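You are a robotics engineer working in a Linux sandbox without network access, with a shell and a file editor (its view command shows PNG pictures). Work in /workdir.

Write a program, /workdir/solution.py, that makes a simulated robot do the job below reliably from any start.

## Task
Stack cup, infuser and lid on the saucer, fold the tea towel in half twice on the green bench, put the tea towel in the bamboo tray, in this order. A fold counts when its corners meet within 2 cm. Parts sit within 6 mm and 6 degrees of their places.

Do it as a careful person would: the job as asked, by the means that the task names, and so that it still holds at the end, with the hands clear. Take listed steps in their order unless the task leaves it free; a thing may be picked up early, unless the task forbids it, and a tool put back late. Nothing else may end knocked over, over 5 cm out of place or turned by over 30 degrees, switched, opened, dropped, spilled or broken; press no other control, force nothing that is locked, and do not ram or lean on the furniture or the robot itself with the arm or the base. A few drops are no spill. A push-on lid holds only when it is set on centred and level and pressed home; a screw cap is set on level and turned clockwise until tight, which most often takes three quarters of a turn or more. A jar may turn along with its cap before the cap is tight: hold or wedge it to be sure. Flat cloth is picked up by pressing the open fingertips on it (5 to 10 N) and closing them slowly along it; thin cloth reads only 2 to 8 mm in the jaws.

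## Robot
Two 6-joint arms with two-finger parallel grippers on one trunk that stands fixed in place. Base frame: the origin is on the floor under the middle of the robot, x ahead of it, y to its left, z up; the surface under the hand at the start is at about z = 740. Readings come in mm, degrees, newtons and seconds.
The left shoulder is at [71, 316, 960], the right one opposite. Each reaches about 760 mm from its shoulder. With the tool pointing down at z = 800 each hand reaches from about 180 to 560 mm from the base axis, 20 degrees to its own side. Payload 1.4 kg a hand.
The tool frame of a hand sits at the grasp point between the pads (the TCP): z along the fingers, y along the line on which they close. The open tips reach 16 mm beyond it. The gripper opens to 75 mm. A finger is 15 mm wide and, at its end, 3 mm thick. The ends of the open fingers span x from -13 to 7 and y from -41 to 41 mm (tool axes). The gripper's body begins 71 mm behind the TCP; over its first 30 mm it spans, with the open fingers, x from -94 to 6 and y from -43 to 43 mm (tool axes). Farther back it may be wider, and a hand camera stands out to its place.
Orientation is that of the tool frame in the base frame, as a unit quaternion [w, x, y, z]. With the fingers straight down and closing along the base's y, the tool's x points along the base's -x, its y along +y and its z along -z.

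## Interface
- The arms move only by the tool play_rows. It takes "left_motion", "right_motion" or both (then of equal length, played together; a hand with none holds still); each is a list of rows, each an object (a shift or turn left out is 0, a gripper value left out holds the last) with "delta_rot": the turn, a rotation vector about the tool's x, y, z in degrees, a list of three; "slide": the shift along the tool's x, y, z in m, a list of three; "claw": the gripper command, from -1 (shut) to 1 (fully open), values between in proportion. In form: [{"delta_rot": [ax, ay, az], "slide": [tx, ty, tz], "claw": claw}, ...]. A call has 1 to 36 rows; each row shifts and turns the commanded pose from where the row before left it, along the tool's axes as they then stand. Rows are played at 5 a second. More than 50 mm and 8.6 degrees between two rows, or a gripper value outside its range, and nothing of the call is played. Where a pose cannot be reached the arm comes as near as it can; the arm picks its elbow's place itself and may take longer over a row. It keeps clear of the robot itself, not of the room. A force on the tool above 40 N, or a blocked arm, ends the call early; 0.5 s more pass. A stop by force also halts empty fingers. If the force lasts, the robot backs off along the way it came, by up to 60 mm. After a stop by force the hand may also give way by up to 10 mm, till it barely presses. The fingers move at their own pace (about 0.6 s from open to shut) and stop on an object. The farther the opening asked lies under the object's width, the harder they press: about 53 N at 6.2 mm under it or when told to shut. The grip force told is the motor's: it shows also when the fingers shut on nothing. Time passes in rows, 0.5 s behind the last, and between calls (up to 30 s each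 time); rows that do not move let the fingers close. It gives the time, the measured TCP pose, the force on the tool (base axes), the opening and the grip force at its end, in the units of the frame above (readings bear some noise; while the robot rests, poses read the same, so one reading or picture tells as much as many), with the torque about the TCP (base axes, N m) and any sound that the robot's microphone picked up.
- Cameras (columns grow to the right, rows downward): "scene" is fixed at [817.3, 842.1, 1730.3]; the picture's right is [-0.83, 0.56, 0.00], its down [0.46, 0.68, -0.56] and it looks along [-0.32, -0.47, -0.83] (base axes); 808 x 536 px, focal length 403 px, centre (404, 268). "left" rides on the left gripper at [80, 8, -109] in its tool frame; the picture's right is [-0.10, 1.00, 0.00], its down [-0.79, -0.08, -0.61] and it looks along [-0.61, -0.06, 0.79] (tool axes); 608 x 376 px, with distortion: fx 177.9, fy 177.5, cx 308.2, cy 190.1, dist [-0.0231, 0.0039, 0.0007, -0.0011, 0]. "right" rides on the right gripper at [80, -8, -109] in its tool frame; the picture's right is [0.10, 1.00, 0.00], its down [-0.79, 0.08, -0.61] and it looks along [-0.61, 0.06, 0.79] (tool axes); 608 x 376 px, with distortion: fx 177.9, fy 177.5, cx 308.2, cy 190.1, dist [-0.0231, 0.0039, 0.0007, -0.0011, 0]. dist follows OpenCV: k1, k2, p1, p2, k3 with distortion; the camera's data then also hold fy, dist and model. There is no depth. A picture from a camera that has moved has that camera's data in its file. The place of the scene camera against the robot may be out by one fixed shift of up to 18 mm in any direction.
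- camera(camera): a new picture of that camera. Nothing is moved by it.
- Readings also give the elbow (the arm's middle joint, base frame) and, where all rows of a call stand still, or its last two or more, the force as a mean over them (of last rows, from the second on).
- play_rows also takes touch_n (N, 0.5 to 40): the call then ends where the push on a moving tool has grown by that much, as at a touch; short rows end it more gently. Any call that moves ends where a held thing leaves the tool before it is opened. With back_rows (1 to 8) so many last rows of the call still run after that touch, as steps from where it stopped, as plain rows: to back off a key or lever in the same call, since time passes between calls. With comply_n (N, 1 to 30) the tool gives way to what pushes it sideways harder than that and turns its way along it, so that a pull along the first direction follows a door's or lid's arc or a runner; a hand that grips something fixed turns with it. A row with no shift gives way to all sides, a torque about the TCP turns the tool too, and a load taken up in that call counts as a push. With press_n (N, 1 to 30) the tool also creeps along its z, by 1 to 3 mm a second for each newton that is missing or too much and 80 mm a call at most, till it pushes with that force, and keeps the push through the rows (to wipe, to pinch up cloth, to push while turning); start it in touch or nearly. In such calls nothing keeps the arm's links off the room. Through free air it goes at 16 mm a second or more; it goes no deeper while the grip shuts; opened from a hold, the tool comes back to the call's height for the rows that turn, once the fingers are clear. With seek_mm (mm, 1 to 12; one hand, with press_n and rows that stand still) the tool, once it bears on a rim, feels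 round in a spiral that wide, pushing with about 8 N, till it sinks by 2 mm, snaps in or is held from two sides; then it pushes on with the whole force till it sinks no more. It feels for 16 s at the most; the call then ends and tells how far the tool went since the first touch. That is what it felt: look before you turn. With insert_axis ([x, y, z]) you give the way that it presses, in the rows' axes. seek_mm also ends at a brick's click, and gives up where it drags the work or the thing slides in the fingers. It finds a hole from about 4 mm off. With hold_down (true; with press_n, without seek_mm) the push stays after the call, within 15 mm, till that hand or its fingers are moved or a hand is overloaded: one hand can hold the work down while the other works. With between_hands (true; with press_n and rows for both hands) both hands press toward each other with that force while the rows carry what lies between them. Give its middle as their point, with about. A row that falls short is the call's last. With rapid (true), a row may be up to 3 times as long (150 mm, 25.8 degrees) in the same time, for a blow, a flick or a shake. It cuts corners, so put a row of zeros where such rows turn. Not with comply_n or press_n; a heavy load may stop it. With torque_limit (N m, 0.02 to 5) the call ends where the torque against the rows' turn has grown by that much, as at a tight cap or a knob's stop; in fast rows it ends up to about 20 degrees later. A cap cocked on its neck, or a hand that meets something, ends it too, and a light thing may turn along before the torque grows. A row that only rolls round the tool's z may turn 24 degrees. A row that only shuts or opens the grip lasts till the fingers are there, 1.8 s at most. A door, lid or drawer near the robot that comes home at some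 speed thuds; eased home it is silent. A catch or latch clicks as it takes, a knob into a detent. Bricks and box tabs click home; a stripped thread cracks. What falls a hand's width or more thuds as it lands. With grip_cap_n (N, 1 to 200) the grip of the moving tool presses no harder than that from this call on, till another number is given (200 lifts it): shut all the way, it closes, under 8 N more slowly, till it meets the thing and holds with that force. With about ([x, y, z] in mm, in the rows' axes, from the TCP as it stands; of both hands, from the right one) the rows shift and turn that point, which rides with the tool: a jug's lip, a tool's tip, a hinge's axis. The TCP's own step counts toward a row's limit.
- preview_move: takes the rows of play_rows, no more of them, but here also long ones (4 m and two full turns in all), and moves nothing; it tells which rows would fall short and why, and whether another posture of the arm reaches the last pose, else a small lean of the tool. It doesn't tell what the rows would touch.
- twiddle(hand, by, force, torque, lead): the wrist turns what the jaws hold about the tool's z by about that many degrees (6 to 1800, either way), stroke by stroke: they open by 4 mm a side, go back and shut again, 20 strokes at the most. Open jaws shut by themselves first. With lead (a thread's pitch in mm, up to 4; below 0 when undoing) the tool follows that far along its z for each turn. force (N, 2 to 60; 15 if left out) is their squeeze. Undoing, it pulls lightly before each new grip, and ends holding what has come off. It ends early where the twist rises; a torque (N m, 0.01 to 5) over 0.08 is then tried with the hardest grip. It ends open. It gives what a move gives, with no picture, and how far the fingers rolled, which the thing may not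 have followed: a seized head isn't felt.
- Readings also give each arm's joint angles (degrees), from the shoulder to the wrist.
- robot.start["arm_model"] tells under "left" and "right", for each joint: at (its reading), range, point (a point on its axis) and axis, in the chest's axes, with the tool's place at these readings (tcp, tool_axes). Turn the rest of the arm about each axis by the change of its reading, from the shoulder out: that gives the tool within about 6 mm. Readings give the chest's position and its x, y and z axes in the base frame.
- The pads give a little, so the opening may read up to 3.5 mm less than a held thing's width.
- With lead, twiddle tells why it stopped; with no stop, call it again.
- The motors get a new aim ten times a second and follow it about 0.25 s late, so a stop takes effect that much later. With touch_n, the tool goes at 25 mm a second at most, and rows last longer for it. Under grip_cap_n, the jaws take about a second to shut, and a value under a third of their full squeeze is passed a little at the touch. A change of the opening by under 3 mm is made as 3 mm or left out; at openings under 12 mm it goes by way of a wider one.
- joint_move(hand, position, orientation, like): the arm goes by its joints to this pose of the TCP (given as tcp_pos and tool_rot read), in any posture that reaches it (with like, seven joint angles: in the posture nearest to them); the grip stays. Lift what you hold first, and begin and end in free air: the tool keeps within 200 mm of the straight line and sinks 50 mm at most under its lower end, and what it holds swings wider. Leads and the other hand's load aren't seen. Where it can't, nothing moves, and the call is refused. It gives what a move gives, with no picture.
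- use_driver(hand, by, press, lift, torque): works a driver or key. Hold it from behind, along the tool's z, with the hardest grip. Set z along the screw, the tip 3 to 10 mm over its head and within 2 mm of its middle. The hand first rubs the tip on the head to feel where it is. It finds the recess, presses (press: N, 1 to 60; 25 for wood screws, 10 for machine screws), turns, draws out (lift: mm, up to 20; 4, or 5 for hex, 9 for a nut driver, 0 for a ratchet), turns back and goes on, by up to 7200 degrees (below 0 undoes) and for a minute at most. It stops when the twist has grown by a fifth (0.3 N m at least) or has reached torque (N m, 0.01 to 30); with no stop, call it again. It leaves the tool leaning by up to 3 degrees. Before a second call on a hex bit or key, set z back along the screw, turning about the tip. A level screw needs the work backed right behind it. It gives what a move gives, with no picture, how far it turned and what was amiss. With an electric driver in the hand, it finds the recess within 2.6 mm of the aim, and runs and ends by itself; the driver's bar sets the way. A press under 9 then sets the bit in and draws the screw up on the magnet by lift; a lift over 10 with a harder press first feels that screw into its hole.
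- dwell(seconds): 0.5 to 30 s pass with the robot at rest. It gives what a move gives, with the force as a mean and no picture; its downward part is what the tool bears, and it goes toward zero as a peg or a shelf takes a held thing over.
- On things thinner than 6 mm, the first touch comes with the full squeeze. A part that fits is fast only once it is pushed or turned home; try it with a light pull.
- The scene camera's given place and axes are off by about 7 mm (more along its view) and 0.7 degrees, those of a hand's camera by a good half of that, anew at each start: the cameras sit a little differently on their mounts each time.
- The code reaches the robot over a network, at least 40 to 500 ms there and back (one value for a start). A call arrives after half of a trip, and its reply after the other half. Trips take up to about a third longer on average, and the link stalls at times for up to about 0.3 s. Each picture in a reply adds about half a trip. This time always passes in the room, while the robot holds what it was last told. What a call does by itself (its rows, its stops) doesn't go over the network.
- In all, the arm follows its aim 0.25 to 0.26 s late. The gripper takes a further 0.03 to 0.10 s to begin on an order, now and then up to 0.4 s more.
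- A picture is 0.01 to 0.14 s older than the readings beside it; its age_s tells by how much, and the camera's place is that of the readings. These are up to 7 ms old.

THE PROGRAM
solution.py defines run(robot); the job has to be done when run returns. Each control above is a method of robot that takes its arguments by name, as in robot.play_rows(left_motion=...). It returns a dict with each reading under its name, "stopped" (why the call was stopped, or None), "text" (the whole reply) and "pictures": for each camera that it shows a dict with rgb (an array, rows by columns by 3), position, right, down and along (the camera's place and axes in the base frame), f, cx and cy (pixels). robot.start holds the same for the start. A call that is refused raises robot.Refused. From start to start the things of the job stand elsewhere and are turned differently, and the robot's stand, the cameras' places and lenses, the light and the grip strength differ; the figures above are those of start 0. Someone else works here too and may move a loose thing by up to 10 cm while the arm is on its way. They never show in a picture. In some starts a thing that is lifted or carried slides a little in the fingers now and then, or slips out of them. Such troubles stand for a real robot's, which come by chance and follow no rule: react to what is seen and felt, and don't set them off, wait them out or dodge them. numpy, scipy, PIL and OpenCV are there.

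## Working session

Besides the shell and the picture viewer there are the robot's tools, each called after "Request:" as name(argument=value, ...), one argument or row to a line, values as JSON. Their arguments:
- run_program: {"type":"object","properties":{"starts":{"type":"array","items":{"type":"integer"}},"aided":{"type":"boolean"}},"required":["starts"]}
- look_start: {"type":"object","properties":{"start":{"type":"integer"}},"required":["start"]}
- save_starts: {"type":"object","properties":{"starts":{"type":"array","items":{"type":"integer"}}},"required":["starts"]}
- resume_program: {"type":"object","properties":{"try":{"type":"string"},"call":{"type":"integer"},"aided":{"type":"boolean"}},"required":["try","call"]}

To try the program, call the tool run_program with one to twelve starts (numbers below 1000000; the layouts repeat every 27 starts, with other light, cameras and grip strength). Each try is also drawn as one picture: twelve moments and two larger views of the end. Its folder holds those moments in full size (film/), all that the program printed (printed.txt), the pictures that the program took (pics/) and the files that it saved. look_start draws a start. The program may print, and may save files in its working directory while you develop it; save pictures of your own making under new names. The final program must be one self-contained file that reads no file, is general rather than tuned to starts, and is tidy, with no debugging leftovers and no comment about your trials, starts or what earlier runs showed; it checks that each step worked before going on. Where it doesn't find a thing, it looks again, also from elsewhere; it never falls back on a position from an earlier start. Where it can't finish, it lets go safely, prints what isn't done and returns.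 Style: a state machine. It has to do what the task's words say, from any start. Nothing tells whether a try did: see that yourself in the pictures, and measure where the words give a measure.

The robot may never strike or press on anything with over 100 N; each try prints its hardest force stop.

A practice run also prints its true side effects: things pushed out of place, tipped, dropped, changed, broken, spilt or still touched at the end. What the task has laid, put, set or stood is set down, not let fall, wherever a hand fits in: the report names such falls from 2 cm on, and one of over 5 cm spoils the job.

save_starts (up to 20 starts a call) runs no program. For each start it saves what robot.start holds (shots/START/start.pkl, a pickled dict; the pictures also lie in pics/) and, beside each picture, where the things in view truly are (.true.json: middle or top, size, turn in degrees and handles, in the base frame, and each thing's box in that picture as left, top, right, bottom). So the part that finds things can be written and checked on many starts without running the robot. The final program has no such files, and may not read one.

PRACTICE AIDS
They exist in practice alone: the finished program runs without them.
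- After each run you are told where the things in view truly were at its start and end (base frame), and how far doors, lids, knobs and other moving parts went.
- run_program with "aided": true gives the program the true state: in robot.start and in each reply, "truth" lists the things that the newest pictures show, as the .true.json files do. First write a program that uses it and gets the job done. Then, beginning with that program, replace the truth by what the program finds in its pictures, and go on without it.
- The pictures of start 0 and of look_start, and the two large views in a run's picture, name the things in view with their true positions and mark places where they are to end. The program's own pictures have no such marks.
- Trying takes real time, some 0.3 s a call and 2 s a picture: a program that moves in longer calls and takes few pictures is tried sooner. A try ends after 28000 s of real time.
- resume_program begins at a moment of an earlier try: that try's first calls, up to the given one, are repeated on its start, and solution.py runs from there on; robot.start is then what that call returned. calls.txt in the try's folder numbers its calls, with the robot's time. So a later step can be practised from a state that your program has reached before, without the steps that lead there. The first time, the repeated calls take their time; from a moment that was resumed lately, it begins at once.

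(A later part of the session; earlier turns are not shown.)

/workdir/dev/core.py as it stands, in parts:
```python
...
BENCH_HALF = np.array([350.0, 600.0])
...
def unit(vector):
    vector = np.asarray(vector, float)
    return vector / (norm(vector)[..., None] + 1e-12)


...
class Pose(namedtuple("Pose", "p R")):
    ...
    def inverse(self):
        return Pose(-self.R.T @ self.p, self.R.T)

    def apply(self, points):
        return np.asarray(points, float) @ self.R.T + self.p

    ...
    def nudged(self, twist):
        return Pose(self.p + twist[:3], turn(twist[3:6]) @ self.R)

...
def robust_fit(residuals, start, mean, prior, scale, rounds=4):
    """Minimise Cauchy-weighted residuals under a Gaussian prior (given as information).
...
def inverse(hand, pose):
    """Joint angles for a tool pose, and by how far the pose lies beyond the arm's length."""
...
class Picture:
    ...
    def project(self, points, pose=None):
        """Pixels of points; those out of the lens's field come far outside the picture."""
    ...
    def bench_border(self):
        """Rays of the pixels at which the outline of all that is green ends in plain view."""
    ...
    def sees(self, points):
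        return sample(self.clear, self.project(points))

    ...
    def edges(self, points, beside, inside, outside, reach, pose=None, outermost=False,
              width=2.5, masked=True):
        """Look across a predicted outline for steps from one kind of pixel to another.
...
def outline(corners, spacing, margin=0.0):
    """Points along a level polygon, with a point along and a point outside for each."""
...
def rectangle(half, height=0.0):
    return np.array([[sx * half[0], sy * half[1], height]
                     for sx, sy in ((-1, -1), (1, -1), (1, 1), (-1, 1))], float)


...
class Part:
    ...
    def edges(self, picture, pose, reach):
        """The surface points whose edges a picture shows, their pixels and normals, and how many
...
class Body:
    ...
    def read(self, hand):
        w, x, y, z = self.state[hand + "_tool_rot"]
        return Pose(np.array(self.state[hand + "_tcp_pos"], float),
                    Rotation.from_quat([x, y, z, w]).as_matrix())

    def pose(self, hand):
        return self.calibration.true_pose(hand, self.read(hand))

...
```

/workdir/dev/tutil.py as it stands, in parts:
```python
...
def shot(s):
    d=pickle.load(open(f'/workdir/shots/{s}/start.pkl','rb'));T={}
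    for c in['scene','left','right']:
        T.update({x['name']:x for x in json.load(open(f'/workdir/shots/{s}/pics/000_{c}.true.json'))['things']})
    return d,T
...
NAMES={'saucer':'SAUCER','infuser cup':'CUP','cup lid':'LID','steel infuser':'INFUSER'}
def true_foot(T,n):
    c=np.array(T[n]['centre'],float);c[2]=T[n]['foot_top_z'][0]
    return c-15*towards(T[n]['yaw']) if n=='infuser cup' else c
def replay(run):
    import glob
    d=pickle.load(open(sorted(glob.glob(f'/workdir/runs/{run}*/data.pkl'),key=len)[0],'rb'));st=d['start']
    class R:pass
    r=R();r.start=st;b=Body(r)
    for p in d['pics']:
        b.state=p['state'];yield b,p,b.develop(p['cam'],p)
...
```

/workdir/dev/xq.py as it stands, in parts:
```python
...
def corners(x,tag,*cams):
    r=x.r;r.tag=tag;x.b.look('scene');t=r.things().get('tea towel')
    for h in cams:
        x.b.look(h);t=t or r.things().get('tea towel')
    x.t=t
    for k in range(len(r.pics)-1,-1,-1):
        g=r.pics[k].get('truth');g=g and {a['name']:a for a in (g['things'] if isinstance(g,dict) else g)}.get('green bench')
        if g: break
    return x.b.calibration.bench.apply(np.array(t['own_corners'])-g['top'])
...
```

View /tmp/a.png

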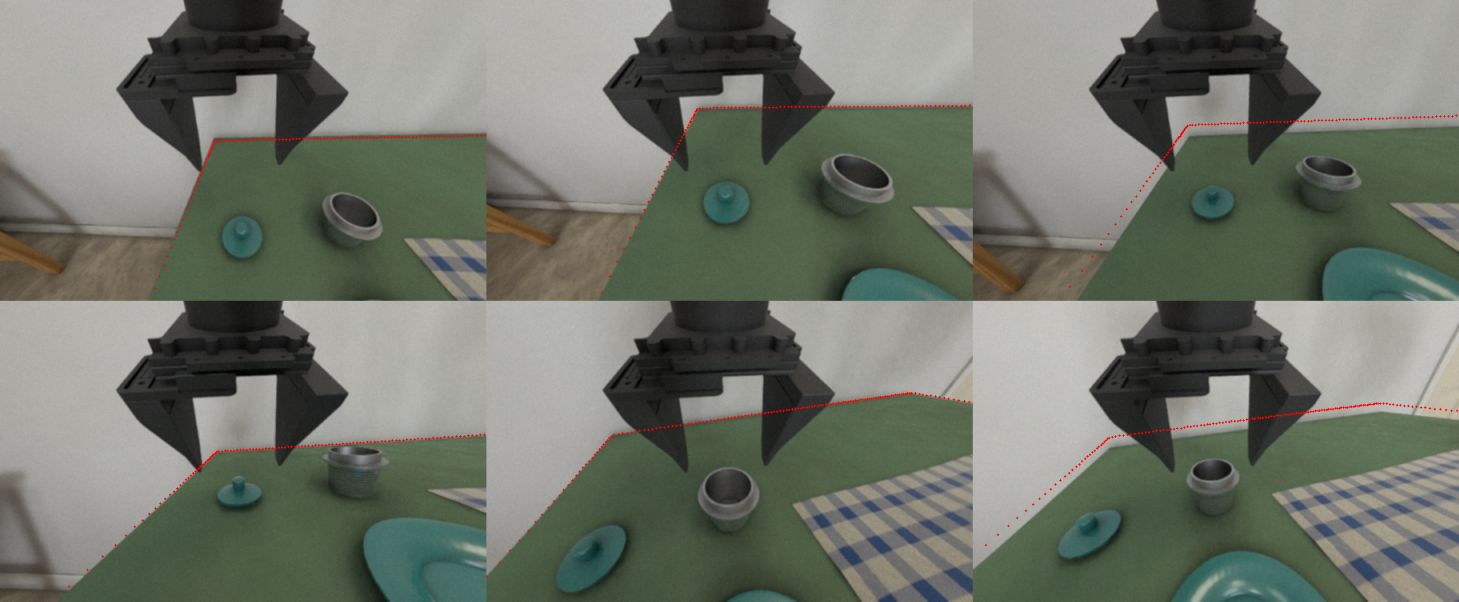

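```bash
cd /workdir; python3 - <<'E'
import sys;sys.path.insert(0,'/workdir/dev')
from tutil import *
d=pickle.load(open('runs/004_start24/data.pkl','rb'))
for e in d['log'][-26:]:
    n,k,r=e[:3]
    if 'left_tcp_pos' in r: print(n,len(k.get('left_motion',[])),r['t'],r['left_tcp_pos'],r['left_joint angles'],r['left_wrist_force'],r['stopped'],[l for l in r['text'].split('\n') if not l.startswith(('t:','left_','right_','chest','truth')) and 'allow' not in l])
    else: print(n,k)
for i in (56,57,58): p=d['pics'][i];print(p['position'],p['along'],p['age_s'],p['state']['t'])
E
tail -20 runs/004_start24/calls.txt; sed -n 30,72p dev/lib0.py
```

```text
camera {'camera': 'left'}
play_rows 3 179.8 [599.1, 384.1, 847.1] [-8.9, 68.0, 0.0, 28.7, 65.7, 90.1, 0.5] [0.0, -0.6, -0.6] None []
play_rows 1 180.6 [599.1, 384.3, 847.2] [-8.9, 68.1, 0.0, 28.6, 65.8, 90.1, 0.5] [2.0, 0.8, 0.3] None []
camera {'camera': 'left'}
play_rows 3 182.1 [541.0, 375.9, 838.8] [-8.9, 36.7, 0.0, 90.8, 23.4, 90.2, 0.4] [4.2, 0.9, -0.2] None []
play_rows 1 183.0 [543.1, 376.3, 841.2] [-9.0, 36.4, 0.0, 90.9, 22.9, 90.1, 0.4] [4.5, 1.3, -0.7] None []
camera {'camera': 'left'}
play_rows 3 184.5 [542.7, 375.5, 828.1] [-8.9, 30.4, 0.0, 112.2, -7.5, 90.0, 0.1] [2.2, 0.2, 0.5] None []
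play_rows 1 185.3 [542.6, 375.5, 828.1] [-8.9, 30.4, 0.0, 112.2, -7.5, 90.0, 0.1] [2.3, 0.2, -0.6] None []
camera {'camera': 'left'}
play_rows 3 186.8 [542.4, 377.4, 909.8] [-9.2, 21.3, 0.0, 104.7, 8.9, 89.9, 0.1] [-0.4, -0.3, -2.0] None []
play_rows 6 188.8 [616.6, 225.7, 924.5] [7.7, 56.2, 0.0, 36.2, 59.4, 90.1, -0.1] [-5.2, -0.1, -1.3] None []
play_rows 1 189.7 [615.0, 225.3, 923.1] [7.7, 56.6, 0.0, 35.4, 60.3, 90.2, -0.1] [-7.6, 0.8, -1.6] None []
camera {'camera': 'left'}
play_rows 3 191.2 [615.0, 226.5, 851.1] [7.6, 67.1, 0.0, 30.2, 61.5, 90.1, -0.2] [-6.9, 0.6, -0.8] None []
play_rows 1 192.1 [614.6, 226.8, 851.8] [7.6, 67.2, 0.0, 29.9, 61.8, 90.1, -0.2] [-7.2, 0.0, -0.3] None []
camera {'camera': 'left'}
play_rows 3 193.7 [553.2, 234.2, 832.6] [7.6, 39.9, 0.0, 86.7, 25.0, 90.0, -0.1] [3.9, 0.2, -0.4] None []
play_rows 1 194.5 [555.2, 234.3, 836.2] [7.6, 39.4, 0.0, 86.9, 24.5, 90.0, -0.1] [2.9, -0.6, 0.0] None []
camera {'camera': 'left'}
play_rows 3 196.0 [553.6, 235.2, 829.1] [7.5, 31.9, 0.0, 109.3, -6.0, 90.0, 0.1] [3.4, -1.2, -1.6] None []
play_rows 1 196.9 [553.5, 235.6, 828.9] [7.4, 31.9, 0.0, 109.3, -6.0, 90.0, 0.1] [3.4, -0.8, -1.2] None []
camera {'camera': 'left'}
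play_rows 3 198.4 [554.9, 236.1, 910.3] [7.3, 23.4, 0.0, 101.6, 10.0, 90.0, 0.0] [0.8, -0.2, -1.3] None []
camera {'camera': 'scene'}
camera {'camera': 'right'}
[488.5 374.5 927.4] [ 0.82  0.07 -0.57] 0.034 180.6
[418.2 364.2 896. ] [ 0.92  0.09 -0.38] 0.033 183.0
[407.7 362.7 849.1] [ 0.99  0.09 -0.13] 0.022 185.3
169 183.1 s camera
170 184.5 s play_rows
171 185.3 s play_rows
172 185.5 s camera
173 186.8 s play_rows
174 188.8 s play_rows
175 189.7 s play_rows
176 189.9 s camera
177 191.2 s play_rows
178 192.1 s play_rows
179 192.3 s camera
180 193.7 s play_rows
181 194.5 s play_rows
182 194.7 s camera
183 196.0 s play_rows
184 196.9 s play_rows
185 197.0 s camera
186 198.4 s play_rows
187 198.6 s camera
188 198.8 s camera
def q6(r,h): q=r[h+'_joint angles'];return np.array(q[:2]+q[3:])
def pose(r,h): return np.array(r[h+'_tcp_pos']),Rot.from_quat(r[h+'_tool_rot'],scalar_first=True).as_matrix()
def project(cam,P):
    P=np.atleast_2d(P)-cam['position'];z=P@cam['along'];x=P@cam['right']/z;y=P@cam['down']/z
    if 'dist' in cam:
        k1,k2,p1,p2,k3=cam['dist'];r2=x*x+y*y;g=1+r2*(k1+r2*(k2+r2*k3))
        x,y=x*g+2*p1*x*y+p2*(r2+2*x*x),y*g+p1*(r2+2*y*y)+2*p2*x*y
    return np.c_[cam['f']*x+cam['cx']-.5,cam.get('fy',cam['f'])*y+cam['cy']-.5]
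class Bot:
    def __init__(s,robot):
        s.r=robot;s.last=robot.start;s.log=[];s.pics=[];s.t0=time.time();s.cmd={h:pose(s.last,h) for h in BASE}
    def call(s,name,**k):
        r=getattr(s.r,name)(**k)
        if 't' in r: s.last=r
        s.log.append((name,k,{a:b for a,b in r.items() if a!='pictures'}));return r
    def pose(s,h): return pose(s.last,h)
    def pic(s,c,tag=''):
        r=s.call('camera',camera=c);p=dict(r['pictures'][c]);p.update(cam=c,tag=tag,truth=r.get('truth'),state={a:b for a,b in s.last.items() if a not in('pictures','truth')});s.pics.append(p);return p
    def rows(s,h,pts,n):
        p0,R0=s.pose(h);out=[]
        for p,R in pts:
            out.append({'slide':(R0.T@(p-p0)/1000).tolist(),'delta_rot':Rot.from_matrix(R0.T@R).as_rotvec(degrees=True).tolist()});p0,R0=p,R
        return out
    def go(s,goals,step=30,turn=6,claw=None,n=None,**k):
        dl={}
        for h,(p,R) in goals.items():
            p0,R0=s.pose(h);p=np.array(p,float);w=Rot.from_matrix(R0.T@R).as_rotvec();dl[h]=(p0,R0,p-p0,w)
        n=n or int(np.ceil(max(max(np.linalg.norm(d[2])/step,np.degrees(np.linalg.norm(d[3]))/turn,1) for d in dl.values())))
        rows={h:s.rows(h,[(p0+d*i/n,R0@Rot.from_rotvec(w*i/n).as_matrix()) for i in range(1,n+1)],n) for h,(p0,R0,d,w) in dl.items()}
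        if claw is not None:
            for h in rows:
                for x in rows[h]: x['claw']=claw
        for i in range(0,n,36):
            r=s.call('play_rows',**{h+'_motion':v[i:i+36] for h,v in rows.items()},**k)
            if r['stopped']: print('STOP',r['stopped']);break
        return r
    def to(s,h,p,R,**k): return s.go({h:(p,R)},**k)
    def show(s,tag,h):
        r=s.last;p,R=s.pose(h);print(f"{tag} t={r['t']} real={time.time()-s.t0:.0f} {h} p={p} zax={R[:,2].round(3)} F={r[h+'_wrist_force']} w={r[h+'_width']} g={r[h+'_grasp_force']} {r['stopped']}")
    def save(s): pickle.dump({'log':s.log,'pics':s.pics,'start':s.r.start},open('data.pkl','wb'))
def truth(r):
    t=r['truth'];t=t['things'] if isinstance(t,dict) and 'things' in t else t
    return {x['name']:x for x in t}
```

```bash
cd /workdir; cat > /tmp/tr.py <<'E'
import sys;sys.path.insert(0,'/workdir/dev')
from tutil import *
import core
T=shot(24)[1]
def free(b,P):
    bench=b.calibration.bench;rim,beside=outline(rectangle(BENCH_HALF),12.,10.);pose=P.pose;y=np.zeros(6)
    rays=P.bench_border();pr=np.diag(np.array([30,30,30,5,5,5.])**-2)
    def beyond(y):
        c=pose.nudged(y).inverse().apply(bench.apply(rectangle(BENCH_HALF)));pl=unit(np.cross(c,np.roll(c,-1,axis=0)));return (rays@pl.T).max(1)*178
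    for sc in(20,10,5,2,1): y=robust_fit(beyond,y,0,np.diag(np.array([3,3,3,5,5,5.])**-2),sc)[0]
    for reach,sc in((10,3),(6,2),(3,1),(2,.6)):
        P.pose=pose.nudged(y);rows,px,nr=P.edges(bench.apply(rim),bench.apply(beside),P.green,1-P.green,3);A=[bench.apply(rim[rows])];B=[px];C=[nr]
        for n,k in NAMES.items():
            t=Pose(bench.apply(true_foot(T,n)-T['green bench']['top']),np.eye(3))
            if P.sees(t.p[None])[0]<.5: continue
            a,px,nr,_=getattr(core,k).edges(P,t,reach);A.append(t.apply(a));B.append(px);C.append(nr)
        A,B,C=map(np.vstack,(A,B,C));f=lambda y:((P.project(A,pose.nudged(y))-B)*C).sum(1)
        y=robust_fit(f,y,0,pr,sc)[0]
    return y,np.median(abs(f(y))),len(A)
for i,(b,p,P) in enumerate(replay('004_start24')):
    if i>=51 and p['cam']=='left': print(i,p['tag'],*free(b,P))
E
python3 /tmp/tr.py
```

```text
51 saucer [ 0.38  0.   -0.51 -0.03 -0.02  0.22] 0.2866964581404599 231
52 saucer [-0.44 -0.46 -0.01  0.02 -0.09  0.07] 0.17598327117696003 209
53 saucer [-1.14 -0.92 -0.15  0.08 -0.06 -0.04] 0.24223876786316495 222
54 saucer [-3.25  0.69 -0.51  0.05 -0.21 -0.44] 0.1728662984976701 190
55 cup lid [-5.45 -2.53 -4.46 -0.02  0.3   0.05] 0.1572032162366374 189
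56 cup lid [-6.23 -1.22 -1.27  0.12 -0.61  0.27] 0.1637570980186468 172
57 cup lid [11.57  1.91  7.93  0.52 -3.08  0.12] 0.22162153591568526 173
58 cup lid [-0.22 -0.43  1.55  0.06 -0.09  0.21] 0.11270375551408143 147
59 steel infuser [-2.34 -0.43 -1.98 -0.   -0.54 -0.06] 0.14416941446851997 191
60 steel infuser [-5.11 -0.22 -2.07  0.01 -0.57 -0.27] 0.2394396440903551 181
61 steel infuser [10.28 -0.76  6.43 -0.34 -2.89 -0.25] 0.2614851572059764 187
62 steel infuser [-0.37 -1.62  0.6   0.03 -0.02 -0.1 ] 0.12726974940567823 190
```

```bash
cd /workdir; cat > /tmp/scan.py <<'E'
import sys,glob;sys.path.insert(0,'/workdir/dev')
from tutil import *
def free(b,P):
    bench=b.calibration.bench;pose=P.pose;y=np.zeros(6);rays=P.bench_border()
    if len(rays)<30: return y,9
    def beyond(y):
        c=pose.nudged(y).inverse().apply(bench.apply(rectangle(BENCH_HALF)));pl=unit(np.cross(c,np.roll(c,-1,axis=0)));return (rays@pl.T).max(1)*178
    r0=np.median(abs(beyond(y)))
    for sc in(20,10,5,2,1): y=robust_fit(beyond,y,0,np.diag(np.array([3,3,3,5,5,5.])**-2),sc)[0]
    return y,r0,np.median(abs(beyond(y)))
for run in sys.argv[1:]:
    n=0;last={}
    try:
      for i,(b,p,P) in enumerate(replay(run)):
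        h=p['cam']
        if h=='scene': continue
        n+=1;r=free(b,P);q=inverse(h,b.read(h))[0]
        if len(r)==3 and r[1]>2.5 and r[2]<1.5: print(run,i,h,p['tag'],r[0].round(1),round(r[1],1),round(r[2],1),'q',q.round(),'dq',(q-last.get(h,q)).round())
        last[h]=q
    except Exception as e: print(run,'ERR',repr(e)[:80])
    print(run,n)
E
python3 /tmp/scan.py 004_start24 005 006 008 025 029 > /tmp/o1 2>&1 & python3 /tmp/scan.py 004_start2 007 011 026_start12 028 039 > /tmp/o2 2>&1; wait; cat /tmp/o1 /tmp/o2; ls runs
```

```text
004_start24 57 left cup lid [ 0.2  5.7  5.5  0.4 -4.2 -0.2] 10.7 0.2 q [-9. 36. 91. 23. 90.  0.] dq [ -0. -32.  62. -43.   0.  -0.]
004_start24 61 left steel infuser [ 2.8  1.7  5.5 -0.5 -3.6 -0.2] 7.6 0.2 q [ 8. 39. 87. 24. 90. -0.] dq [ -0. -27.  56. -37.  -0.   0.]
004_start24 59
005 22
006 18
008 16
025 18
029 6
004_start2 58
007 22
011 30
026_start12 15
028 6
039 6
003_start3
004_start2
004_start24
005_start0
005_start16
006_start0
006_start5
007_start0
007_start10
008_start0
008_start10
009_start0
010_start0
011_start0
011_start10
012_start0
013_start0
014_start0
015_start0
016_start0
017_start0
018_start0
019_start0
020_start0
021_start0
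022_start0
023_start0
024_start0
025_start0
025_start12
026_start0
026_start10
026_start12
026_start5
027_start0
028_start0
028_start10
029_start0
029_start10
030_start10
031_start10
032_start10
033_start10
034_start10
035_start10
036_start10
037_start10
038_start10
039_start22
```

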